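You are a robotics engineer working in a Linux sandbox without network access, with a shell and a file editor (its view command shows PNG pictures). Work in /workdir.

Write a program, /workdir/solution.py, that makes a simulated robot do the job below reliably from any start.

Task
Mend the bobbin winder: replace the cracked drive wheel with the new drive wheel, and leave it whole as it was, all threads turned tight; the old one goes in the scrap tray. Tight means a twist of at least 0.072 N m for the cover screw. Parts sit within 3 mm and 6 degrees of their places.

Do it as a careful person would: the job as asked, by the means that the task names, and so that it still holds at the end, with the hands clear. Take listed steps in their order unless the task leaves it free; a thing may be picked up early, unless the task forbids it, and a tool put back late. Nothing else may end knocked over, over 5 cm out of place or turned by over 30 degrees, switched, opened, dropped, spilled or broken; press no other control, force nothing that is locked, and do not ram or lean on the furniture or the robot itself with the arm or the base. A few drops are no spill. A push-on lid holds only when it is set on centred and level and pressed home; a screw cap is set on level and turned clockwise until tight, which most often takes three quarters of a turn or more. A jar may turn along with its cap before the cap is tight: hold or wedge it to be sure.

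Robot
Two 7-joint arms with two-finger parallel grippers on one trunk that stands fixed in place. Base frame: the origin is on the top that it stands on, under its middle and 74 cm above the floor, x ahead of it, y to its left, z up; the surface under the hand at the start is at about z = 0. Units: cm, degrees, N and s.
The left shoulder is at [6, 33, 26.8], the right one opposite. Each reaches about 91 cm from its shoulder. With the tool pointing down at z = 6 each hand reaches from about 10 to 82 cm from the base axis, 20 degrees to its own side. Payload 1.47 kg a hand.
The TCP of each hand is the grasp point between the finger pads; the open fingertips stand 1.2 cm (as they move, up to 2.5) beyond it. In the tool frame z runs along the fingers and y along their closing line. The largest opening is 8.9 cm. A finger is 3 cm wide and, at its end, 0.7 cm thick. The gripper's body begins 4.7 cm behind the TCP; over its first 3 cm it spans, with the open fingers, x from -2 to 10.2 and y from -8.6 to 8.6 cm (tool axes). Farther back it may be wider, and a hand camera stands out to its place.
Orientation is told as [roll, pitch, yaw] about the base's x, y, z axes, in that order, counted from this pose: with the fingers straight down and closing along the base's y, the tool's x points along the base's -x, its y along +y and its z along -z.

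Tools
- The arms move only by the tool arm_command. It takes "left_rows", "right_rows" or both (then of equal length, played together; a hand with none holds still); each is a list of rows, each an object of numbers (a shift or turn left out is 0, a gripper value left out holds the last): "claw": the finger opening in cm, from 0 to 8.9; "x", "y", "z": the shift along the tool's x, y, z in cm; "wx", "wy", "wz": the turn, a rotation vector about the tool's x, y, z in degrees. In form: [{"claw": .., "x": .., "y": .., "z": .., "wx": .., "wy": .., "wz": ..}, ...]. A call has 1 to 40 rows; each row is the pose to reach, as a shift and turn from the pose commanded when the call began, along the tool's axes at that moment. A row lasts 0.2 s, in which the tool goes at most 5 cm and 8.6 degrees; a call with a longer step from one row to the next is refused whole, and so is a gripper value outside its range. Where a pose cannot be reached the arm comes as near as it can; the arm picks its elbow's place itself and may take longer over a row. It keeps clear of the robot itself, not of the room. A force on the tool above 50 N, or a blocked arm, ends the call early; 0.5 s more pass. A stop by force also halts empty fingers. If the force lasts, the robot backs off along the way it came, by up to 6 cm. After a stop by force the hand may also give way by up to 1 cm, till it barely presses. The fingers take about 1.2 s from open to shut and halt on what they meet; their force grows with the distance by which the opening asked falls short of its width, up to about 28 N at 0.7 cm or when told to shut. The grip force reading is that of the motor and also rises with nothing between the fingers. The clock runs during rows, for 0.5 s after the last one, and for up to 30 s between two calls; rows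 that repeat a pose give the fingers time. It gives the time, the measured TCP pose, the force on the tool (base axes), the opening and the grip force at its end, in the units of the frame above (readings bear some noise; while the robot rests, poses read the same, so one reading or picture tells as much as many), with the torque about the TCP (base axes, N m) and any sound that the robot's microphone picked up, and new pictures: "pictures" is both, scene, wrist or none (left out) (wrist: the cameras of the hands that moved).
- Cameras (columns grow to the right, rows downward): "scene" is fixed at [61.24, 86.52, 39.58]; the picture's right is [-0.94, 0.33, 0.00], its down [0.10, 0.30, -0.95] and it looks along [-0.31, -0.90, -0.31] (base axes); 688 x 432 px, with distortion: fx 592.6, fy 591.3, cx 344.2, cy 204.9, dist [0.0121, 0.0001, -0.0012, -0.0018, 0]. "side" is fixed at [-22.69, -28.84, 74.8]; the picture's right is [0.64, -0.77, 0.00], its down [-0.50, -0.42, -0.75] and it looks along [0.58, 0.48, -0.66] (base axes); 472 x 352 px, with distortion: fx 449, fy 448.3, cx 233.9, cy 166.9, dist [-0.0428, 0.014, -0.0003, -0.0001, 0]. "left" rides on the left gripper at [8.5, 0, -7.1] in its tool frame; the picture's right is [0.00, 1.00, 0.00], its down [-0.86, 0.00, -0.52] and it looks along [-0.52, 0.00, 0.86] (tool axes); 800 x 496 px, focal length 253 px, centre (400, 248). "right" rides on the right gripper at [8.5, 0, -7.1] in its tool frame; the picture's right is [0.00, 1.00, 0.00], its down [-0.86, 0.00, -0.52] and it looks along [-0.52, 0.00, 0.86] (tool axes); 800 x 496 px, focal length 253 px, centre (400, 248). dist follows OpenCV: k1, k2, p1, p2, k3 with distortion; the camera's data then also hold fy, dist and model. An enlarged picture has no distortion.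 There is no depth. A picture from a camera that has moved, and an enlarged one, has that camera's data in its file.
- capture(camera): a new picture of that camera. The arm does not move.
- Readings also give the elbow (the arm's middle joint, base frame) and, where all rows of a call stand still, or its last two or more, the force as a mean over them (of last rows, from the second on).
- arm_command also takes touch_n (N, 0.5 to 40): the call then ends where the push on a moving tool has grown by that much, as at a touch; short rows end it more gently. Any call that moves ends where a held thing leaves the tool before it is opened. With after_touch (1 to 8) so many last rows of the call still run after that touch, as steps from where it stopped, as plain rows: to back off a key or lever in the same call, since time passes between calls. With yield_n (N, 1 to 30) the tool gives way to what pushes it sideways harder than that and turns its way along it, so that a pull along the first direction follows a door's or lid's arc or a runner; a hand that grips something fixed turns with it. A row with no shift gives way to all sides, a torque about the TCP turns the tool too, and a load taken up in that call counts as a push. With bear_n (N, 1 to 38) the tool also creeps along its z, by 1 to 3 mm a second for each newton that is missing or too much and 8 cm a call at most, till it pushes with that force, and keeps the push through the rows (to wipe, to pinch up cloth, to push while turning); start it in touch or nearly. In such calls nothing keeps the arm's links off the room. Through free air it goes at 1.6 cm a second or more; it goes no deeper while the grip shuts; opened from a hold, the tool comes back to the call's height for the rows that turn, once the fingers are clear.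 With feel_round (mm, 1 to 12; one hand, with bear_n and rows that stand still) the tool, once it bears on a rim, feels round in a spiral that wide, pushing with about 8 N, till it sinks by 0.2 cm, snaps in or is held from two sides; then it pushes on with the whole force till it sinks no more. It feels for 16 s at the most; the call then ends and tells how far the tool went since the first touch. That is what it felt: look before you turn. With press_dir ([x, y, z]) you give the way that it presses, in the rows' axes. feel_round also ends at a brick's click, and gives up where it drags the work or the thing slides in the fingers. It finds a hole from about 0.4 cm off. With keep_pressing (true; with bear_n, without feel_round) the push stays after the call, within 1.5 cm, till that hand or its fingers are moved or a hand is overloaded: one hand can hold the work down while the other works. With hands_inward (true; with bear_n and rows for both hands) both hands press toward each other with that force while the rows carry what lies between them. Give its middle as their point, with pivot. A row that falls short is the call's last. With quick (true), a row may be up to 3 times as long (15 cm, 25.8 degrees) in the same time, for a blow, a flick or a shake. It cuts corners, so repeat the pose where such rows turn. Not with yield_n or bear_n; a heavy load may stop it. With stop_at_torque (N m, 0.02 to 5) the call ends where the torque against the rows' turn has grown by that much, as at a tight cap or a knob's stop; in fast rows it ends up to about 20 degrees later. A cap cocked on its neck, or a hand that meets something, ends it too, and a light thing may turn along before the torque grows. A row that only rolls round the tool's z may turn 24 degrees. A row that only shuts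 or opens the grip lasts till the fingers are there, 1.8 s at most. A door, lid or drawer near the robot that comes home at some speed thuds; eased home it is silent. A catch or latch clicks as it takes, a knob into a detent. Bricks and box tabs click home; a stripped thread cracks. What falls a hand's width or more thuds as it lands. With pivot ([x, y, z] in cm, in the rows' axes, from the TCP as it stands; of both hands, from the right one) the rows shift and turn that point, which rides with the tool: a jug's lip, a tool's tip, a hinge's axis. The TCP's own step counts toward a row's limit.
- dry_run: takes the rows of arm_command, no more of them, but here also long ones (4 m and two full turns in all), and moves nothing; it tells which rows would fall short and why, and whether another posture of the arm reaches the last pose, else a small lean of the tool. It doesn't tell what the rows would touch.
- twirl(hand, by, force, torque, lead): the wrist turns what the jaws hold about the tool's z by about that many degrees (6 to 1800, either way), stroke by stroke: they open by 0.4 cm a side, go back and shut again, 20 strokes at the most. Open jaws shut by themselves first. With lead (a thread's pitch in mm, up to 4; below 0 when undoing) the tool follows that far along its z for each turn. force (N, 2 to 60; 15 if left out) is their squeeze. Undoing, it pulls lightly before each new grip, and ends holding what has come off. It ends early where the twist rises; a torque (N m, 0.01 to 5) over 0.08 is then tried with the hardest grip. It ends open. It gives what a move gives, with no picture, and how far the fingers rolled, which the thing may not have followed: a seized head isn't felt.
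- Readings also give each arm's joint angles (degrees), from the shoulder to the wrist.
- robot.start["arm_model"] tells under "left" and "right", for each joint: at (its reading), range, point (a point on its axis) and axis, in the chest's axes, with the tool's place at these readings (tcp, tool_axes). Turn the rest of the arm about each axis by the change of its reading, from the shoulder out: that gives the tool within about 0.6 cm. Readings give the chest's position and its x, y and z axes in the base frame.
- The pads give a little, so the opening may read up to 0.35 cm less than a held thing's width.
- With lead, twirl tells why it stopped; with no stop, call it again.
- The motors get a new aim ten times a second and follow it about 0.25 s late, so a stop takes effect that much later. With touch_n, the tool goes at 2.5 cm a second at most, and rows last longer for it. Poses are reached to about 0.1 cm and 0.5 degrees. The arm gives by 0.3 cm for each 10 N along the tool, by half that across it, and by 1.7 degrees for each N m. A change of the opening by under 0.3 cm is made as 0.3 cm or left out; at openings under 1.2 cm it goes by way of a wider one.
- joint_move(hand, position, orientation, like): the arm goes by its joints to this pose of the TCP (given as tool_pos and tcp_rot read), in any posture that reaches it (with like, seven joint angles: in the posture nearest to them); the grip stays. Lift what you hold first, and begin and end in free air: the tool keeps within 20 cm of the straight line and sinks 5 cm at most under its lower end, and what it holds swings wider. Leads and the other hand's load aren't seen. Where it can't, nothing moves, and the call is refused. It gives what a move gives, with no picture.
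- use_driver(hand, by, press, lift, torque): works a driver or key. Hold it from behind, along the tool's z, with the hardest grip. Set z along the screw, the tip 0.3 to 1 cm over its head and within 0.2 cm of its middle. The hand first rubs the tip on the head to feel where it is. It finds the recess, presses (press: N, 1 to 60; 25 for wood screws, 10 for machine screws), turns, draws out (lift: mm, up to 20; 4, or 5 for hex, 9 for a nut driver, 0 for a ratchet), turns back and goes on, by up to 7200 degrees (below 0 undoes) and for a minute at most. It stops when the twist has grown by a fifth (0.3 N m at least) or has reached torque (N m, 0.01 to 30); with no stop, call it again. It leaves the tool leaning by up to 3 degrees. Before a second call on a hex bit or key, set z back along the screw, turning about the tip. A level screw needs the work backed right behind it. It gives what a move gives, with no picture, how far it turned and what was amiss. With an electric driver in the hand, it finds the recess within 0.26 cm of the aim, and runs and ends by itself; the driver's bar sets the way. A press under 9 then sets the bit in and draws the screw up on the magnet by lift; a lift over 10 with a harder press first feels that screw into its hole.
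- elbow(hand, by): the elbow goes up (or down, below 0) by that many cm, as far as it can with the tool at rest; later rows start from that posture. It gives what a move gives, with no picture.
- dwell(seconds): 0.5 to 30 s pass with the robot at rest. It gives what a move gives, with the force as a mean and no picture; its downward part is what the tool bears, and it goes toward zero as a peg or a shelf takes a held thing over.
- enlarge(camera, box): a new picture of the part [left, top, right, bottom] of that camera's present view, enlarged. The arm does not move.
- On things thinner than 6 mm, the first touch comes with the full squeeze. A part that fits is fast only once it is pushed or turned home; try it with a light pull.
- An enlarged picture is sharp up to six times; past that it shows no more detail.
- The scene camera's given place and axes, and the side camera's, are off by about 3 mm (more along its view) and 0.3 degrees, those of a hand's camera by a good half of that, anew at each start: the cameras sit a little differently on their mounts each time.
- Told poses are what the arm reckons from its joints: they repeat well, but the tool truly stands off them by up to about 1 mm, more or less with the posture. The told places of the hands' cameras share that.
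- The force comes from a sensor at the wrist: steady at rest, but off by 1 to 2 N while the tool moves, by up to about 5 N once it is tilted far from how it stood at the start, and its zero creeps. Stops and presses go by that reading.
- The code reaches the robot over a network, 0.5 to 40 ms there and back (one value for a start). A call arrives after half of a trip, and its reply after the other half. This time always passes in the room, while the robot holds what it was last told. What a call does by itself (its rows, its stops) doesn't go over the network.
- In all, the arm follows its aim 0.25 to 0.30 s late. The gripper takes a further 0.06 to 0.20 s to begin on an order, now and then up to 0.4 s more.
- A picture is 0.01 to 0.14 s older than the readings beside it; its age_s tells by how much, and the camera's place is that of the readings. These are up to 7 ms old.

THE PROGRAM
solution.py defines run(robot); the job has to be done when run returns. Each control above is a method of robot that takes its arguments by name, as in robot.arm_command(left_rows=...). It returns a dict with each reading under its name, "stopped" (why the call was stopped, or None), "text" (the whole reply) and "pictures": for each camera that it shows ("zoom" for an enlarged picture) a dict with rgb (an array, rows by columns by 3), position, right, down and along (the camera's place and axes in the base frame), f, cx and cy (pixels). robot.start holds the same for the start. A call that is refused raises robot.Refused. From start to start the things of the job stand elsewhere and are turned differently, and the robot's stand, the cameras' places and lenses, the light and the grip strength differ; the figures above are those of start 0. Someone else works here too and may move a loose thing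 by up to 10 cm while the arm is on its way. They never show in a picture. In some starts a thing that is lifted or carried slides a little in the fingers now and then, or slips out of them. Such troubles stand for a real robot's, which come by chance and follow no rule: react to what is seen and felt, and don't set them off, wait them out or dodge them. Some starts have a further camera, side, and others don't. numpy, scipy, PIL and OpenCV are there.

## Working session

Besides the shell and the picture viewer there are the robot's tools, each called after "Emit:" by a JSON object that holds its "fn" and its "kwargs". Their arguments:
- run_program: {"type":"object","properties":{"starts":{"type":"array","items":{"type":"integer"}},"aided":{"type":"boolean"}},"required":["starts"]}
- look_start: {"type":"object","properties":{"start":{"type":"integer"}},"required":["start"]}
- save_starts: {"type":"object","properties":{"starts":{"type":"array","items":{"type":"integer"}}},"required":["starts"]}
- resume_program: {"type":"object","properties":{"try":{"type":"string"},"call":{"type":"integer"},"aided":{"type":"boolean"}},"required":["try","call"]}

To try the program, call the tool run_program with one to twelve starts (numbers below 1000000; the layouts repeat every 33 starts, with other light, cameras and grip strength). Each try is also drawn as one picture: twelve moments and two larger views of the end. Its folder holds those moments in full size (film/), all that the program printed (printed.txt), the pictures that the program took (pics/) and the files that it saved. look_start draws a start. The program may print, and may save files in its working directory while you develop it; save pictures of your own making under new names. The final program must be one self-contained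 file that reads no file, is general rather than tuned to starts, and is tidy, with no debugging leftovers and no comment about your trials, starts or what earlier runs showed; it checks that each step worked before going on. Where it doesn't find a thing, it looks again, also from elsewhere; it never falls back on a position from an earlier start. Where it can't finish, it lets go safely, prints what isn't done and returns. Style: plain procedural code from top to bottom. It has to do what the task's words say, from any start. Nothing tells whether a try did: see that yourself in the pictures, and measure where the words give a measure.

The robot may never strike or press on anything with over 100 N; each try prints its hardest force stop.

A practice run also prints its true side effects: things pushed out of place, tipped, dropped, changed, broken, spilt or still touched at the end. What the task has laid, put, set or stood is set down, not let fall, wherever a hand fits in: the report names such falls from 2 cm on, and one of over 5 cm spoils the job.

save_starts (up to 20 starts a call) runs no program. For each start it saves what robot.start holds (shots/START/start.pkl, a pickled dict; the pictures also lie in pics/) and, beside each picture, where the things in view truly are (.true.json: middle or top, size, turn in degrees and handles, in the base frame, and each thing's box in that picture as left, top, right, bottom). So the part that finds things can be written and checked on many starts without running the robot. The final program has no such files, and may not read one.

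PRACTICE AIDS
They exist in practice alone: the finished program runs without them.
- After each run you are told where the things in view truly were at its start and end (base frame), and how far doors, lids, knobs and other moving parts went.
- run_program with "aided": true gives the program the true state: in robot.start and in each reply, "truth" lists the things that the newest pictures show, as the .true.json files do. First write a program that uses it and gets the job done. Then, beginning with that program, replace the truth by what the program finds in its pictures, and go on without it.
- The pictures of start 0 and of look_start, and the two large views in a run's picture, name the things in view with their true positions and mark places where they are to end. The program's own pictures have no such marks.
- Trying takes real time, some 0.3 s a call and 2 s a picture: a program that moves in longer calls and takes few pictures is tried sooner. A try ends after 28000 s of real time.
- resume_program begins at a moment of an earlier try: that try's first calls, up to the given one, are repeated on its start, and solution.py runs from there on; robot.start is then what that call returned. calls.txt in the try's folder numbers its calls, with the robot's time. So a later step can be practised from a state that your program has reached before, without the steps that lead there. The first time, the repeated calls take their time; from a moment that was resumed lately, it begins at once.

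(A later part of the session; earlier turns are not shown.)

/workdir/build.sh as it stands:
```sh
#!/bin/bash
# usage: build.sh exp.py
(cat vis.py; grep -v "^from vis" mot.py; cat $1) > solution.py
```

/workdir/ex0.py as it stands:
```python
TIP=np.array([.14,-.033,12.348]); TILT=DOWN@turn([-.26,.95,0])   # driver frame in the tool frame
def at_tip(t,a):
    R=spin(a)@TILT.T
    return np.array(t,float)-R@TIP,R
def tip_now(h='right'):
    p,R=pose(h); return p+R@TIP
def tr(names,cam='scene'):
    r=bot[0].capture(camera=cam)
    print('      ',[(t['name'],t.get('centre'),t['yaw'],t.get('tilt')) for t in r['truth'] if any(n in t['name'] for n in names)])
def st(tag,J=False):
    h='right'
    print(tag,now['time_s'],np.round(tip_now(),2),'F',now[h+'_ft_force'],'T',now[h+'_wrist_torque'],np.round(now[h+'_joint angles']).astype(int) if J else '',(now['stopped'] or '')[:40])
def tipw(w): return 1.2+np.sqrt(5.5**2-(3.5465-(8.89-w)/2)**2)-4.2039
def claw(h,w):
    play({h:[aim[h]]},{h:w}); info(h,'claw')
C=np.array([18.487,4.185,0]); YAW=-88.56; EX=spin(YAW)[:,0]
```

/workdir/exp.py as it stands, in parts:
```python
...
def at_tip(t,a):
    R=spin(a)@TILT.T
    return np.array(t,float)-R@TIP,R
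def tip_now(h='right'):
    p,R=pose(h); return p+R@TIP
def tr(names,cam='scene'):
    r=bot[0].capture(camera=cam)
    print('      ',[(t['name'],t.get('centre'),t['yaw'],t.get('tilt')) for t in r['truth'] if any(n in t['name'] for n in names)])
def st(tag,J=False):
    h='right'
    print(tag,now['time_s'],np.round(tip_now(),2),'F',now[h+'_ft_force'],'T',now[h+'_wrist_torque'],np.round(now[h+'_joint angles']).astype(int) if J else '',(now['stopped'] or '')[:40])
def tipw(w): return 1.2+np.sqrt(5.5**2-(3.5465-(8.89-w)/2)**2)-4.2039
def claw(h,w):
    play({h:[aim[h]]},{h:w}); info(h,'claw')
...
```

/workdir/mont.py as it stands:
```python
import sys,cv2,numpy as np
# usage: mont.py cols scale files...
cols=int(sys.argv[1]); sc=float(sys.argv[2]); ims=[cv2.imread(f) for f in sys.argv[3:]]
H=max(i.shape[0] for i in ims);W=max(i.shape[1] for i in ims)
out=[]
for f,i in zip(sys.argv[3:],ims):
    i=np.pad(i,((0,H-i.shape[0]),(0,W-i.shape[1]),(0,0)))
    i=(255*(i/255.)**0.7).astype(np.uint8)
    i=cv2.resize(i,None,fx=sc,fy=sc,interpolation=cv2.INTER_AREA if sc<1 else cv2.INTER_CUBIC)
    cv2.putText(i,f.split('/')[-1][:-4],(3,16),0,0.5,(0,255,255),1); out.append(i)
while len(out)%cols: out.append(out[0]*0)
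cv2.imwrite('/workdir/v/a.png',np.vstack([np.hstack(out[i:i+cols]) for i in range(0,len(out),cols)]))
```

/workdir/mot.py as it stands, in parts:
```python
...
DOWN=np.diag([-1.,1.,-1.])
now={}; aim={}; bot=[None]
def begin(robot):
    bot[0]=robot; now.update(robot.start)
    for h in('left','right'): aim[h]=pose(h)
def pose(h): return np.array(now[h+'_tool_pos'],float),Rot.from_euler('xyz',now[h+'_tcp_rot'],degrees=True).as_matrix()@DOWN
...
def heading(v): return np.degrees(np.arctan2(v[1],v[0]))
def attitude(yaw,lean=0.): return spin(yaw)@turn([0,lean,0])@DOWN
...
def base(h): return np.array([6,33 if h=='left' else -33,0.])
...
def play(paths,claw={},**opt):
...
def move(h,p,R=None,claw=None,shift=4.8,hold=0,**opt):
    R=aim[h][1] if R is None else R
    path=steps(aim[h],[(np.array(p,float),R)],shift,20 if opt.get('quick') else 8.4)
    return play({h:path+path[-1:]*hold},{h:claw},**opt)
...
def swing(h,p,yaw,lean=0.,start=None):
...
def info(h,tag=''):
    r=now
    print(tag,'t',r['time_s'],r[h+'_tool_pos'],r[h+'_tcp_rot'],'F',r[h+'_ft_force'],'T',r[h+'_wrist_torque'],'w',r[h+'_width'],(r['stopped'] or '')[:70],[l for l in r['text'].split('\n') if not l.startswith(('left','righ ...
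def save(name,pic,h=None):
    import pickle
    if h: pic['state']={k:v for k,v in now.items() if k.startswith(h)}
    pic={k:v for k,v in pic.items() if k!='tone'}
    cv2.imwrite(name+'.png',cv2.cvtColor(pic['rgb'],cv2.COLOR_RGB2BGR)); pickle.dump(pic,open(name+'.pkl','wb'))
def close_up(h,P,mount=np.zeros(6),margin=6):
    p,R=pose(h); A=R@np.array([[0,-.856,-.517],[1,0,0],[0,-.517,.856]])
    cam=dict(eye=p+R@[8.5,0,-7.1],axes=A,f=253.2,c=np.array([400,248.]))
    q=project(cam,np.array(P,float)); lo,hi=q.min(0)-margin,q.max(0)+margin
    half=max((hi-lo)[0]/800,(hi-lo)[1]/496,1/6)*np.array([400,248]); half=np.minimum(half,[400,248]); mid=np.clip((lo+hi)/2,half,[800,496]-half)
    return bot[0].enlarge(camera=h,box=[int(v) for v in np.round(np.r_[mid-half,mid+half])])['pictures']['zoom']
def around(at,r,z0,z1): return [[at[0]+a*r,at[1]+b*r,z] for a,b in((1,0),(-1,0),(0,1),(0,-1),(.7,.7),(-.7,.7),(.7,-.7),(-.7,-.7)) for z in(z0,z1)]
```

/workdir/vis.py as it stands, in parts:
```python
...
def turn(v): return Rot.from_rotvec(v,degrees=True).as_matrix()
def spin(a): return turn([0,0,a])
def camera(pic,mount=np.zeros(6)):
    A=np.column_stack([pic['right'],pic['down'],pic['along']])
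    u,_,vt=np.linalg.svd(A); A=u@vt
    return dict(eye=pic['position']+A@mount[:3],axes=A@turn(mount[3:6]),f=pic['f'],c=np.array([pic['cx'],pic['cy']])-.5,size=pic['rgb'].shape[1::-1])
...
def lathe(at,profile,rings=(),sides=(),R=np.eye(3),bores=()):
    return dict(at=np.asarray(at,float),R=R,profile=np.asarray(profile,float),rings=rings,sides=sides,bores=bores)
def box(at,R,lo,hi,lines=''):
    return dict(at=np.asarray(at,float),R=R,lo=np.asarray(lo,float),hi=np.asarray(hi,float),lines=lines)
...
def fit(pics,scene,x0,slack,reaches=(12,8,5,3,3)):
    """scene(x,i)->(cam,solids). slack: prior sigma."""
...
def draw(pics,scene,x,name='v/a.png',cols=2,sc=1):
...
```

View /workdir/v/a.png

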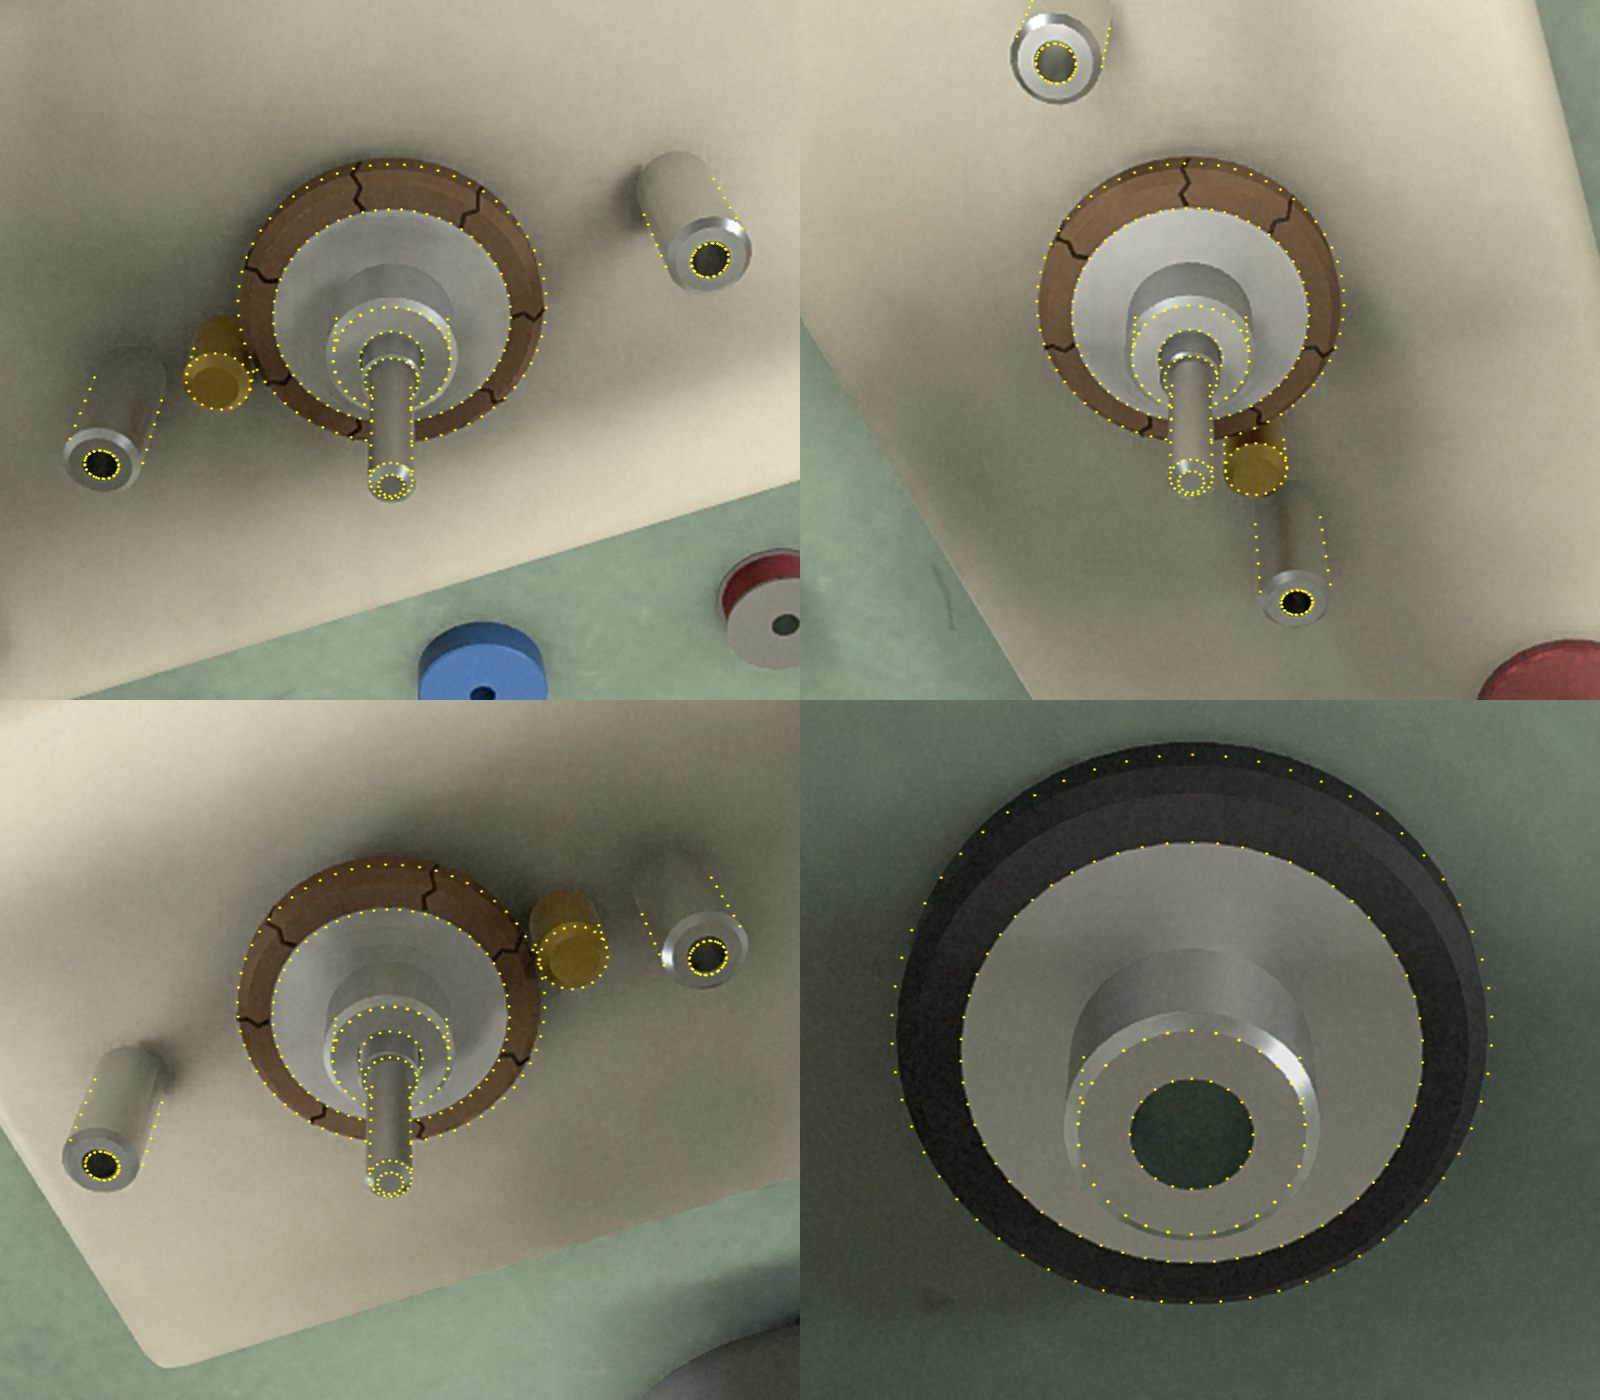

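```bash
cd /workdir && tail -1 runs/017_start0/calls.txt; cat >> ex0.py <<'EOF'
M=np.array([-.04,-.228,.311,-.05,.035,0]); C=np.array([18.5,4.19,0]); YAW=-88.6; EX=spin(YAW)[:,0]
def wheel(at,R=np.eye(3)): return [lathe(at,[(2,0),(2.2,.2),(2.2,.7),(2,.9),(.9,.911),(.9,2),(.8,2.1)],[(2.2,.2,50),(2.2,.7,50),(1.71,.912,60),(.8,2.101,24),(.433,2.101,24)],[(.9,1.1,1.9,5)],R)]
def cover(at,R): return [box(at,R,[-5.41,-2.9,0],[5.41,2.9,2.9],'tbv'),lathe(at,[(.48,2.8),(.48,2.9)],[(.48,2.901,24)],R=R)]
def fingers(h):
    p,R=pose(h); w=now[h+'_width']/2; t=tipw(2*w)
    return [box(p,R,[-1.55,w-.05,-5],[1.55,w+1.3,t+.05]),box(p,R,[-1.55,-w-1.3,-5],[1.55,-w+.05,t+.05])]
def in_hand(h,model,off,Rh,pic,slack):
    p,R=pose(h); F=fingers(h)
    def scene(x,i): return camera(pic,M),model(p+R@(off+x[:3]),R@turn(x[3:6])@Rh)+F
    x,q=fit([pic],scene,np.zeros(6),slack,(24,16,10,6,4,3)); print('in hand',np.round(x,3),q,np.round(fit.sd,3))
    return off+x[:3],turn(x[3:6])@Rh,scene,x
def carry(off,Rh,at,Rw):
    R=Rw@Rh.T
    return np.array(at,float)-R@off,R
EOF
cat > exp1.py <<'EOF'
def run(robot):
    begin(robot)
    h='right'
    move(h,aim[h][0]+[0,0,8])
    play({h:swing(h,C+[0,0,18],YAW)},{h:4.5},quick=True)
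    zt=5.82+1.05+tipw(1.8)
    move(h,C+[0,0,zt],touch_n=4); claw(h,0)
    for dz in(.2,.5,1,2,6):
        move(h,np.r_[aim[h][0][:2],zt+dz]); print(dz,now['right_tool_pos'],now['right_ft_force'],now['stopped'])
    move(h,C+[0,0,20])
    T=np.array([35.8,27.7,0])
    play({'left':swing('left',[20,55,40],-120)},quick=True)
    play({h:swing(h,T+[0,0,20],-60)},quick=True); info(h)
    for k,y in enumerate((-60,0)):
        play({h:swing(h,T+[0,0,14],y)},quick=True); save(f't{k}',robot.capture(camera=h)['pictures'][h],h)
    move(h,T+[0,0,5]); move(h,T+[0,0,3.4],touch_n=3,shift=.3); info(h); claw(h,4); move(h,T+[0,0,14])
    N=np.array([41.336,9.068,0])
    play({h:swing(h,N+[0,0,14],0)},quick=True)
    zt=1.05+tipw(1.8)
    move(h,N+[0,0,zt]); claw(h,0)
    p,R=pose(h); off=(N-p)@R; Rh=R.T
    move(h,N+[0,0,16]); move(h,C+[0,0,16])
    pic=close_up(h,around(C,2.5,11,15)); save('wh',pic,h)
    off,Rh,scene,x=in_hand(h,wheel,off,Rh,pic,[.3,.1,.3,1,3,0]); draw([pic],scene,x,'wh_.png',1)
    move(h,*carry(off,Rh,C+[0,0,11.3],np.eye(3)))
    move(h,*carry(off,Rh,C+[0,0,5.5],np.eye(3)),touch_n=3,shift=.5); info(h); print('wheel z',pose(h)[0]+pose(h)[1]@off)
    claw(h,4); move(h,C+[0,0,18]); tr(['wheel'])
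    P=np.array([33.1,-9.8,0])
    play({h:swing(h,P+[0,0,18],YAW)},{h:8.8},quick=True)
    move(h,P+[0,0,3.3]); claw(h,0)
    p,R=pose(h); off=(P+[0,0,.3]-p)@R; Rh=R.T@spin(YAW)
    move(h,P+[0,0,16]); move(h,C+[0,0,15])
    pic=robot.capture(camera=h)['pictures'][h]; save('ch',pic,h)
    off,Rh,scene,x=in_hand(h,cover,off,Rh,pic,[.3,.1,.3,1,3,1]); draw([pic],scene,x,'ch_.png',1)
    move(h,*carry(off,Rh,C+[0,0,8.7],spin(YAW))); tr(['cover'])
    move(h,*carry(off,Rh,C+[0,0,5.2],spin(YAW)),touch_n=3,shift=.4); info(h); print('cover z',pose(h)[0]+pose(h)[1]@off); tr(['cover'])
    save('cd',robot.capture(camera=h)['pictures'][h],h)
    claw(h,8.8); move(h,C+[0,0,17]); tr(['cover'])
    save('ce',close_up(h,around(C,6,5,11)),h)
EOF
cat ex0.py exp1.py > exp.py; ./build.sh exp.py
```

```text
203 307.9 s enlarge
```

Emit:
{"fn": "resume_program", "kwargs": {"try": "017_start0", "call": 203, "aided": true}}

```text
start 0: the program ran to its end; ended at 364 s after 46 calls; force stops 0; side effects: none; picture: runs/018_start0/film.png
truly, at the start (base frame, cm): bobbin winder middle [18.6, 1.2, 5.5], turned -88.0 degrees; new drive wheel middle [41.3, 9.1, 1.1], turned -4.0 degrees; wheel cover middle [18.5, 4.2, 6.9], turned -88.0 degrees; bobbin middle [18.5, 4.2, 10.0], turned -88.0 degrees; cover screw middle [18.4, 8.6, 8.0], turned -88.0 degrees; bobbin collar middle [18.5, 4.2, 9.0], turned -88.0 degrees; scrap top [35.8, 27.7, 0.4], turned -109.0 degrees; leaflet middle [56.7, 11.9, 13.3], turned -93.0 degrees; scrap tray middle [35.8, 27.7, 1.1], turned -109.0 degrees; cross screwdriver middle [34.1, -24.1, 7.8], turned -90.0 degrees
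truly, at the end (base frame, cm): bobbin winder middle [18.5, 1.2, 5.5], turned -88.0 degrees; new drive wheel middle [18.5, 4.2, 6.9], turned -4.0 degrees; wheel cover middle [18.5, 4.3, 7.0], turned -88.0 degrees; bobbin middle [31.0, 9.0, 0.6], turned -89.0 degrees; cover screw middle [18.3, 8.6, 8.5], turned -60.0 degrees; cover screw middle [18.6, -0.2, 8.5], turned -65.0 degrees; bobbin collar middle [31.0, 2.0, 0.5], turned -123.0 degrees; cracked drive wheel middle [35.8, 27.7, 1.5], turned 0.0 degrees; scrap top [35.8, 27.7, 0.4], turned -109.0 degrees; cross screwdriver middle [34.1, -24.3, 7.8], turned -90.0 degrees; scrap tray middle [35.8, 27.7, 1.1], turned -109.0 degrees; leaflet middle [56.7, 11.9, 13.3], turned -93.0 degrees
claw t 316.1 [18.46, 4.13, 9.24] [0.4, 0.0, -88.3] F [0.4, -0.1, 0.0] T [0.02, 0.01, 0.0] w 1.81  
0.2 [18.46, 4.12, 9.55] [0.2, 0.4, -0.6] None
0.5 [18.46, 4.11, 9.85] [0.2, -0.2, -0.5] None
1 [18.47, 4.12, 10.29] [0.0, 0.3, -0.5] None
2 [18.48, 4.1, 11.33] [0.0, -0.3, -0.6] None
6 [18.46, 4.09, 15.27] [-0.1, -0.4, -0.3] None
 t 325.0 [35.79, 27.74, 19.97] [-0.2, 0.0, -59.8] F [-0.3, -0.1, -0.2] T [0.04, -0.06, 0.0] w 1.81  
 t 330.4 [35.83, 27.74, 3.85] [0.0, -0.1, -0.1] F [0.0, -0.4, 0.5] T [0.03, -0.01, 0.0] w 1.81 stopped in row 6 (right hand): the force on the tool changed by as muc 
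claw t 331.5 [35.83, 27.74, 3.84] [0.0, -0.1, -0.1] F [0.0, -0.1, -0.3] T [0.03, 0.0, 0.0] w 4.0  
claw t 338.3 [41.34, 8.99, 3.62] [0.0, -0.1, -0.1] F [-0.4, 0.0, -0.2] T [0.02, -0.06, -0.01] w 1.81  
in hand [ 0.031 -0.106 -0.098  0.088 -0.619  0.   ] 0.9354838709677419 [0.015 0.012 0.018 0.352 0.435]
 t 345.2 [18.55, 4.13, 9.44] [0.1, 0.4, -0.1] F [-0.6, -0.8, 0.8] T [0.02, -0.01, -0.02] w 1.81 stopped in row 12 (right hand): the force on the tool changed by as mu 
wheel z [18.48345172  4.10828399  5.91866258]
claw t 346.3 [18.55, 4.23, 9.4] [0.1, 0.4, -0.1] F [-0.2, -0.4, -0.1] T [0.07, -0.03, -0.01] w 4.0  
       [('new drive wheel', [18.5, 4.2, 6.9], -4.0, 0), ('wheel cover', [33.1, -9.8, 1.8], -88.0, 3), ('cracked drive wheel', [35.8, 27.7, 1.5], 0.0, 0)]
claw t 353.8 [33.09, -9.79, 3.26] [-0.1, -0.1, -88.4] F [-0.3, -0.4, 0.2] T [0.04, -0.05, -0.01] w 5.8  
in hand [-0.133 -0.01  -0.048 -0.088 -3.403 -0.023] 0.9367088607594937 [0.013 0.016 0.015 0.409 0.143 0.145]
       [('wheel cover', [18.5, 4.3, 10.1], -88.0, 0), ('cover screw', [18.5, 8.7, 11.2], -59.0, 0), ('cover screw', [18.7, -0.1, 11.2], -64.0, 0)]
 t 361.5 [18.5, 4.26, 8.46] [-0.1, 3.2, -88.3] F [0.2, -0.4, -0.5] T [0.06, 0.02, 0.0] w 5.8 stopped in row 9 (right hand): the force on the tool changed by as muc 
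cover z [18.49887203  4.28466832  5.54447686]
       [('wheel cover', [18.5, 4.3, 7.0], -88.0, 0), ('cover screw', [18.3, 8.6, 8.5], -60.0, 0), ('cover screw', [18.6, -0.2, 8.5], -65.0, 0)]
claw t 362.9 [18.49, 4.26, 8.45] [-0.1, 3.2, -88.3] F [0.1, -0.2, -0.1] T [0.05, 0.01, 0.0] w 8.83  
       [('wheel cover', [18.5, 4.3, 7.0], -88.0, 0), ('cover screw', [18.3, 8.6, 8.5], -60.0, 0), ('cover screw', [18.6, -0.2, 8.5], -65.0, 0)]
```

```bash
cd /workdir && tail -1 runs/018_start0/calls.txt; python3 mont.py 2 1 runs/018_start0/{wh_,ch_,t1,ce}.png
```

```text
249 363.8 s enlarge
```

View /workdir/v/a.png

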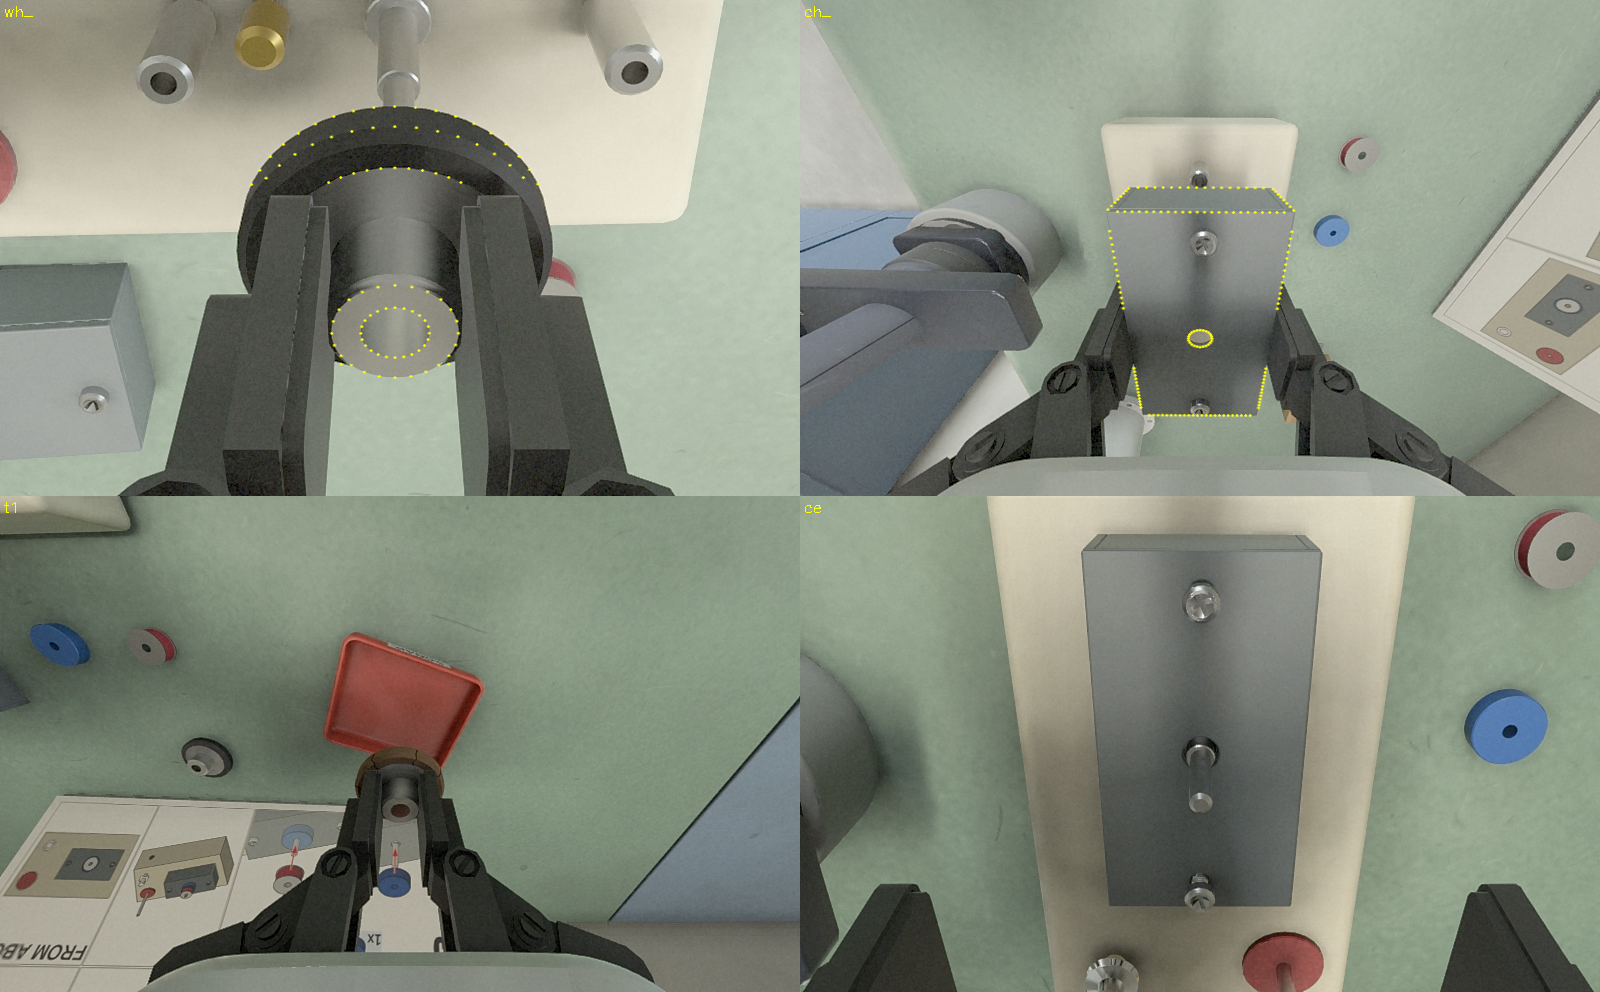

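```bash
cd /workdir && cat >> ex0.py <<'EOF'
def driver(at,R): return [lathe(at,[(.06,0),(.24,.35),(.24,1.1),(.297,1.405),(.297,6.969),(.59,6.97),(1.285,7.435),(1.285,14.1),(1.08,14.6)],[(.297,1.405,24),(1.285,7.435,50),(1.083,14.601,50)],[(.297,1.6,6,24),(1.285,7.7,13.9,20)],R)]
EOF
cat > exp1.py <<'EOF'
def run(robot):
    global TIP,TILT
    begin(robot)
    h='right'
    D=np.array([34.12,-24.15,.5])
    move(h,C+[0,0,22]); pics=[]
    for y in(-70,0):
        play({h:swing(h,D+[0,0,19],y)},quick=True)
        pics.append(close_up(h,around(D,2,3,15.2))); save(f'd{len(pics)}',pics[-1],h)
    def scene(x,i): return camera(pics[i],M),driver(D+x[:3],turn([x[3],x[4],0]))+[box([0,0,0],np.eye(3),[0,-50,0],[50,0,4.])]
    x,q=fit(pics,scene,np.zeros(5),[.2,.2,.02,2,2],(40,30,20,12,8,5,3)); print(x,q,fit.sd); draw(pics,scene,x,'d_.png')
    Rd=turn([x[3],x[4],0]); g=D+x[:3]+Rd@[0,0,12.3]
    move(h,g+Rd@[0,0,6],Rd@attitude(0),claw=5); move(h,g); claw(h,0)
    move(h,g+[0,0,13])
    S=C+4.4*EX
    az=heading(S-base(h)); am=az-180
    play({h:swing(h,S+[0,0,24],am)},quick=True)
    now.update(bot[0].elbow(hand=h,by=30))
    pic=close_up(h,around(S,1,11.5,20)); save('dh',pic,h)
    TIP,TILT,scene,x=in_hand(h,driver,np.array([0,0,12.3]),DOWN,pic,[.4,.2,.05,1,3,0]); draw([pic],scene,x,'dh_.png',1)
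    a0=am+135; z=8.9
    play({h:[at_tip(S+[0,0,10.3],a) for a in np.linspace(am,a0,7)]},quick=True); st('start',True)
    for k in range(12):
        if z>8.6:
            play({h:[at_tip(S+[0,0,z+.3],a0)]+[at_tip(S+[0,0,z-.4],a) for a in a0-np.linspace(0,270,12)]},quick=True); st('turn',k==0)
        else:
            play({h:[at_tip(S+[0,0,z+.3],a0),at_tip(S+[0,0,z-.4],a0)]})
            for a in a0-np.arange(1,19)*15:
                play({h:[at_tip(S+[0,0,z-.4],a)]})
                if now['right_wrist_torque'][2]>.035: break
            st('slow %d'%(a0-a))
            if now['right_wrist_torque'][2]>.035: break
        z=tip_now()[2]-.03
        tr(['cover screw'])
        play({h:[at_tip(S+[0,0,z+.8],a) for a in a0-np.r_[270,np.linspace(270,0,12)]]},quick=True)
    tr(['cover screw'])
    for k in range(16):
        a-=4 if k<10 else 10
        play({h:[at_tip(S+[0,0,z-.4],a)]*2}); print(a0-a,np.round(tip_now()[2],2),now['right_ft_force'][2],now['right_wrist_torque'][2],[l for l in now['text'].split('\n') if 'sound' in l],end='; ')
        if k%4==3: tr(['cover screw'])
EOF
cat ex0.py exp1.py > exp.py; ./build.sh exp.py
```

```text
(no output)
```

Emit:
{"fn": "resume_program", "kwargs": {"try": "018_start0", "call": 249, "aided": true}}

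```text
start 0: the program ran to its end; ended at 470 s after 96 calls; force stops 0; side effects: bw driver is still touched; picture: runs/019_start0/film.png
truly, at the start (base frame, cm): bobbin winder middle [18.6, 1.2, 5.5], turned -88.0 degrees; new drive wheel middle [41.3, 9.1, 1.1], turned -4.0 degrees; wheel cover middle [18.5, 4.2, 6.9], turned -88.0 degrees; bobbin middle [18.5, 4.2, 10.0], turned -88.0 degrees; cover screw middle [18.4, 8.6, 8.0], turned -88.0 degrees; bobbin collar middle [18.5, 4.2, 9.0], turned -88.0 degrees; scrap top [35.8, 27.7, 0.4], turned -109.0 degrees; leaflet middle [56.7, 11.9, 13.3], turned -93.0 degrees; scrap tray middle [35.8, 27.7, 1.1], turned -109.0 degrees; cross screwdriver middle [34.1, -24.1, 7.8], turned -90.0 degrees
truly, at the end (base frame, cm): bobbin winder middle [18.5, 1.2, 5.5], turned -88.0 degrees; new drive wheel middle [18.5, 4.2, 6.9], turned -4.0 degrees; wheel cover middle [18.5, 4.3, 6.9], turned -88.0 degrees; bobbin middle [31.0, 9.0, 0.6], turned -89.0 degrees; cover screw middle [18.3, 8.6, 8.5], turned -60.0 degrees; cover screw middle [18.6, -0.2, 8.0], turned -147.0 degrees; bobbin collar middle [31.0, 2.0, 0.5], turned -123.0 degrees; cracked drive wheel middle [35.8, 27.7, 1.5], turned 0.0 degrees; scrap top [35.8, 27.7, 0.4], turned -109.0 degrees; cross screwdriver middle [18.6, -0.2, 15.8], turned -151.0 degrees; scrap tray middle [35.8, 27.7, 1.1], turned -109.0 degrees; leaflet middle [56.7, 11.9, 13.3], turned -93.0 degrees
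 0.037 0.065 0.108]
start 378.5 [18.63 -0.16 10.26] F [-0.2, -0.1, -0.5] T [0.02, -0.04, 0.0] [  58  -24   10  140    4   63 -138] 
turn 381.6 [18.61 -0.21  8.9 ] F [-1.2, -2.4, 8.8] T [-0.21, 0.15, -0.01] [ 10 -37  51 140  31  69 108] 
       [('cover screw', [18.3, 8.6, 8.5], -60.0, 0), ('cover screw', [18.6, -0.2, 8.4], 26.0, 0)]
turn 387.9 [18.6  -0.2   8.82] F [-1.4, -2.0, 8.4] T [-0.23, 0.16, 0.0]  
       [('cover screw', [18.3, 8.6, 8.5], -60.0, 0), ('cover screw', [18.6, -0.2, 8.4], 116.0, 0)]
turn 395.0 [18.58 -0.16  8.78] F [-1.3, -1.7, 6.3] T [-0.17, 0.11, 0.0]  
       [('cover screw', [18.3, 8.6, 8.5], -60.0, 0), ('cover screw', [18.6, -0.2, 8.3], -153.0, 0)]
turn 401.4 [18.58 -0.16  8.69] F [-0.8, -0.9, 6.0] T [-0.06, 0.11, 0.0]  
       [('cover screw', [18.3, 8.6, 8.5], -60.0, 0), ('cover screw', [18.6, -0.2, 8.2], -63.0, 0)]
turn 408.1 [18.59 -0.22  8.63] F [-1.0, -2.4, 6.5] T [-0.18, 0.05, 0.01]  
       [('cover screw', [18.3, 8.6, 8.5], -60.0, 0), ('cover screw', [18.6, -0.2, 8.2], 27.0, 0)]
turn 414.4 [18.58 -0.19  8.57] F [-1.3, -1.8, 6.4] T [-0.17, 0.12, 0.0]  
       [('cover screw', [18.3, 8.6, 8.5], -60.0, 0), ('cover screw', [18.6, -0.2, 8.1], 118.0, 0)]
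slow 270 432.2 [18.57 -0.16  8.49] F [-0.8, -2.7, 6.5] T [-0.22, 0.16, 0.01]  
       [('cover screw', [18.3, 8.6, 8.5], -60.0, 0), ('cover screw', [18.6, -0.2, 8.1], -152.0, 0)]
slow 270 449.8 [18.6  -0.19  8.42] F [0.3, -1.9, 6.4] T [-0.17, 0.02, 0.01]  
       [('cover screw', [18.3, 8.6, 8.5], -60.0, 0), ('cover screw', [18.6, -0.2, 8.0], -61.0, 0)]
slow 15 455.0 [18.62 -0.17  8.4 ] F [-0.8, -2.4, 8.1] T [-0.25, 0.08, 0.15]  
       [('cover screw', [18.3, 8.6, 8.5], -60.0, 0), ('cover screw', [18.6, -0.2, 8.0], -76.0, 0)]
19.0 8.4 8.2 0.16 []; 23.0 8.43 8.1 0.15 []; 27.0 8.38 8.2 0.19 []; 31.0 8.38 8.5 0.26 [];        [('cover screw', [18.3, 8.6, 8.5], -60.0, 0), ('cover screw', [18.6, -0.2, 8.0], -92.0, 0)]
35.0 8.42 8.0 0.25 []; 39.0 8.42 8.3 0.29 []; 43.0 8.42 7.9 0.34 []; 47.0 8.41 7.4 0.31 [];        [('cover screw', [18.3, 8.6, 8.5], -60.0, 0), ('cover screw', [18.6, -0.2, 8.0], -105.0, 0)]
51.0 8.41 7.4 0.3 []; 55.0 8.41 5.9 0.26 []; 65.0 8.39 5.1 0.23 []; 75.0 8.37 5.5 0.39 [];        [('cover screw', [18.3, 8.6, 8.5], -60.0, 0), ('cover screw', [18.6, -0.2, 8.0], -112.0, 0)]
85.0 8.38 5.5 0.49 []; 95.0 8.38 5.8 0.5 []; 105.0 8.38 5.4 0.64 []; 115.0 8.36 5.3 0.61 [];        [('cover screw', [18.3, 8.6, 8.5], -60.0, 0), ('cover screw', [18.6, -0.2, 8.0], -147.0, 0)]
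```

```bash
cd /workdir && head -8 runs/019_start0/printed.txt | cut -c1-200; tail -1 runs/019_start0/calls.txt
cat >> ex0.py <<'EOF'
def collar(at,R=np.eye(3)): return [lathe(at,[(1.42,0),(1.5,.08),(1.5,.82),(1.42,.9)],[(1.5,.08,50),(1.5,.82,50),(.26,.901,16)],[(1.5,.2,.7,4)],R)]
def bobbin(at,R=np.eye(3)): return [lathe(at,[(1.29,0),(1.29,.1),(1.1,.101),(1.1,1.02),(1.29,1.021),(1.29,1.13)],[(1.29,1.131,50),(1.29,0,50),(.3,1.131,16)],[],R)]
EOF
cat > exp1.py <<'EOF'
def run(robot):
    global TIP,TILT
    begin(robot)
    h='right'
    move(h,aim[h][0]+[0,0,4])
    S=C-4.4*EX
    az=heading(S-base(h)); am=az-180
    play({h:swing(h,S+[0,0,24],am)},quick=True)
    now.update(bot[0].elbow(hand=h,by=30))
    pic=close_up(h,around(S,1,11.5,20)); save('dh',pic,h)
    TIP,TILT,scene,x=in_hand(h,driver,np.array([0,0,12.25]),DOWN,pic,[.4,.2,.05,1,3,0])
    a0=am+135; z=8.9
    play({h:[at_tip(S+[0,0,10.3],a) for a in np.linspace(am,a0,7)]},quick=True); st('start',True)
    for k in range(12):
        play({h:[at_tip(S+[0,0,z+.3],a0)]+[at_tip(S+[0,0,z-.4],a) for a in a0-np.linspace(0,270,12)]},quick=True,stop_at_torque=.1); st('turn')
        if now['stopped']: print(now['stopped'],now['right_tcp_rot']); break
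        z=tip_now()[2]-.03
        play({h:[at_tip(S+[0,0,z+.8],a) for a in a0-np.r_[270,np.linspace(270,0,12)]]},quick=True)
    tr(['cover screw'])
    move(h,aim[h][0]+[0,0,6])
    play({h:swing(h,[34.1,-24.1,27],0)},quick=True)
    move(h,*at_tip([34.14,-24.1,6],0))
    move(h,*at_tip([34.14,-24.1,0.2],0),shift=.5,touch_n=4); st('in')
    claw(h,5)
    move(h,aim[h][0]+[0,0,10])
    for model,P,hh,seat,w in((collar,[31,2,0],.9,8.5,3),(bobbin,[31,9,0],1.13,9.4,2.58)):
        P=np.array(P,float); pics=[]
        play({h:swing(h,P+[0,0,18],0)},quick=True)
        for y in(-60,0):
            play({h:swing(h,P+[0,0,9],y)},quick=True); pics.append(close_up(h,around(P,1.6,0,1.2))); save(f'{model.__name__}{len(pics)}',pics[-1],h)
        x,q=fit(pics,lambda x,i:(camera(pics[i],M),model(P+x)),np.zeros(3),[.2,.2,.05],(30,20,12,8,5,3)); print(x,q); P=P+x
        move(h,P+[0,0,.12+tipw(w)]); claw(h,0)
        p,R=pose(h); off=(P-p)@R; Rh=R.T; off[1]=0
        move(h,P+[0,0,16]); move(h,C+[0,0,15])
        pic=close_up(h,around(C,2,12,14)); save(model.__name__+'h',pic,h)
        off,Rh,scene,x=in_hand(h,model,off,Rh,pic,[.3,.1,.3,1,3,0]); draw([pic],scene,x,model.__name__+'h_.png',1)
        move(h,*carry(off,Rh,C+[0,0,11.3],np.eye(3)))
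        for z in np.r_[10.8,10.5,10,9.5,9,8.7,8.4,8.1,7.8,7.5,7.2,6.9][:12 if seat<9 else 5]:
            move(h,*carry(off,Rh,C+[0,0,z],np.eye(3)),hold=1); print(z,np.round(pose(h)[0]+pose(h)[1]@off,2),now['right_ft_force'],[l for l in now['text'].split('\n') if not l.startswith(('left','right','chest','time'))])
        move(h,pose(h)[0]); claw(h,5); move(h,C+[0,0,18]); tr(['collar','bobbin'])
EOF
cat ex0.py exp1.py > exp.py; ./build.sh exp.py
```

```text
[-0.0084898   0.01570925 -0.00109332  1.0708406   0.09994304] 0.5080645161290323 [0.01751677 0.01778028 0.01548118 0.091991   0.10021175]
claw t 372.2 [34.13, -24.38, 12.81] [0.9, 0.1, -0.1] F [0.1, -0.1, 0.1] T [0.04, -0.01, -0.01] w 2.6  
in hand [ 0.127  0.041  0.007 -0.206  1.02   0.   ] 0.8131868131868132 [0.02  0.007 0.037 0.065 0.108]
start 378.5 [18.63 -0.16 10.26] F [-0.2, -0.1, -0.5] T [0.02, -0.04, 0.0] [  58  -24   10  140    4   63 -138] 
turn 381.6 [18.61 -0.21  8.9 ] F [-1.2, -2.4, 8.8] T [-0.21, 0.15, -0.01] [ 10 -37  51 140  31  69 108] 
       [('cover screw', [18.3, 8.6, 8.5], -60.0, 0), ('cover screw', [18.6, -0.2, 8.4], 26.0, 0)]
turn 387.9 [18.6  -0.2   8.82] F [-1.4, -2.0, 8.4] T [-0.23, 0.16, 0.0]  
       [('cover screw', [18.3, 8.6, 8.5], -60.0, 0), ('cover screw', [18.6, -0.2, 8.4], 116.0, 0)]
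345 470.2 s capture
```

Emit:
{"fn": "resume_program", "kwargs": {"try": "019_start0", "call": 325, "aided": true}}

```text
start 0: the program ran to its end; ended at 569 s after 76 calls; force stops 0; side effects: none; picture: runs/020_start0/film.png
truly, at the start (base frame, cm): bobbin winder middle [18.6, 1.2, 5.5], turned -88.0 degrees; new drive wheel middle [41.3, 9.1, 1.1], turned -4.0 degrees; wheel cover middle [18.5, 4.2, 6.9], turned -88.0 degrees; bobbin middle [18.5, 4.2, 10.0], turned -88.0 degrees; cover screw middle [18.4, 8.6, 8.0], turned -88.0 degrees; bobbin collar middle [18.5, 4.2, 9.0], turned -88.0 degrees; scrap top [35.8, 27.7, 0.4], turned -109.0 degrees; leaflet middle [56.7, 11.9, 13.3], turned -93.0 degrees; scrap tray middle [35.8, 27.7, 1.1], turned -109.0 degrees; cross screwdriver middle [34.1, -24.1, 7.8], turned -90.0 degrees
truly, at the end (base frame, cm): bobbin winder middle [18.5, 1.2, 5.5], turned -88.0 degrees; new drive wheel middle [18.5, 4.2, 6.9], turned -4.0 degrees; wheel cover middle [18.4, 4.3, 6.9], turned -88.0 degrees; bobbin middle [10.9, 5.8, 0.6], turned -54.0 degrees; cover screw middle [18.3, 8.6, 8.0], turned -78.0 degrees; cover screw middle [18.6, -0.2, 8.0], turned -76.0 degrees; bobbin collar middle [19.3, 4.8, 9.8], turned -88.0 degrees; cracked drive wheel middle [35.8, 27.7, 1.5], turned 0.0 degrees; scrap top [35.8, 27.7, 0.4], turned -109.0 degrees; cross screwdriver middle [34.1, -24.0, 7.8], turned -90.0 degrees; scrap tray middle [35.8, 27.7, 1.1], turned -109.0 degrees; leaflet middle [56.7, 11.9, 13.3], turned -93.0 degrees
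rn 504.4 [18.35  8.49  8.47] F [-1.2, -2.7, 6.3] T [-0.27, 0.18, -0.01]  
turn 511.5 [18.32  8.53  8.37] F [-1.4, -2.4, 6.4] T [-0.26, 0.16, 0.02]  
turn 515.9 [18.36  8.64  8.36] F [-0.2, -0.3, 0.6] T [0.09, -0.01, -0.17]  stopped in row 4 (right hand): the torqu
stopped in row 4 (right hand): the torque grew by the amount asked; the commanded pose is now the measured one [-0.3, -0.8, 15.5]
       [('cover screw', [18.3, 8.6, 8.0], -78.0, 0), ('cover screw', [18.6, -0.2, 8.0], -76.0, 0)]
in 523.3 [ 34.15 -24.14   0.34] F [-0.3, 0.0, 0.4] T [0.0, 0.01, 0.0]  stopped in row 12 (right hand): the forc
claw t 524.7 [34.05, -24.09, 12.59] [-0.4, -0.7, -0.2] F [-0.2, 0.0, -0.1] T [0.01, -0.04, 0.0] w 4.96  
[ 0.01267431 -0.01553511  0.02055466] 0.6030927835051546
claw t 533.4 [31.04, 1.98, 2.59] [-0.1, 0.0, 0.0] F [0.2, -0.3, -0.1] T [0.04, 0.03, -0.01] w 3.0  
in hand [ 0.161  0.004 -0.125  0.054  0.28   0.   ] 0.5972222222222222 [0.027 0.005 0.025 0.282 0.334]
10.8 [18.55  4.22 11.15] [-1.3, -3.8, 7.2] []
10.5 [18.57  4.27 11.14] [-1.9, -4.6, 10.8] []
10.0 [18.73  4.32 10.82] [0.9, -4.5, 14.4] []
9.5 [18.63  4.23 10.11] [0.5, -5.8, 12.9] []
9.0 [18.64  4.24 10.11] [-1.9, -10.3, 23.8] []
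8.7 [18.64  4.25 10.06] [-3.1, -13.2, 29.2] []
8.4 [18.68  4.12  8.71] [1.9, -3.7, 6.0] []
8.1 [18.68  4.13  8.71] [1.3, -7.9, 14.0] []
7.8 [18.68  4.14  8.71] [-0.1, -11.3, 20.9] []
7.5 [18.75  4.18  8.62] [0.4, -13.4, 25.7] []
7.2 [18.82  4.19  8.53] [0.6, -14.4, 29.0] []
6.9 [18.86  4.23  8.44] [-0.5, -16.6, 34.3] []
claw t 549.9 [19.04, 4.22, 10.9] [0.0, -0.1, 0.0] F [0.0, -0.2, -0.1] T [0.04, -0.01, 0.01] w 5.04  
       [('bobbin winder', [18.5, 1.2, 5.5], -88.0, 0), ('bobbin', [31.0, 9.0, 0.6], -89.0, 0), ('bobbin collar', [19.3, 4.7, 9.9], -86.0, 97)]
[ 0.03298808 -0.06208299  0.021444  ] 0.5966850828729282
claw t 557.4 [31.0, 8.94, 2.62] [0.2, 0.1, 0.1] F [0.0, -0.2, 0.0] T [0.03, 0.0, 0.0] w 2.56  
in hand [-0.087 -0.015  0.05   0.024 -0.353  0.   ] 0.7564102564102564 [0.02  0.006 0.019 0.306 0.24 ]
10.8 [18.53  4.34 11.33] [-1.9, -3.0, 9.6] []
10.5 [18.55  4.36 10.98] [-1.5, -2.8, 9.3] []
10.0 [18.55  4.4  10.86] [-2.2, -4.5, 17.6] []
9.5 [18.5   4.59 10.67] [-4.2, -4.3, 21.4] []
9.0 [18.43  4.82 10.48] [-6.4, -3.0, 26.1] []
claw t 567.1 [18.32, 4.83, 13.16] [0.3, 0.6, 0.1] F [-0.1, -0.3, -0.2] T [0.05, -0.01, -0.01] w 5.04  
       [('bobbin winder', [18.5, 1.2, 5.5], -88.0, 0), ('bobbin', [10.9, 5.8, 0.6], -54.0, 0), ('bobbin collar', [19.3, 4.8, 9.8], -88.0, 90)]
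```

```bash
cd /workdir && python3 mont.py 2 1 runs/020_start0/{collar2,collarh_,bobbin2,bobbinh_}.png
```

```text
(no output)
```

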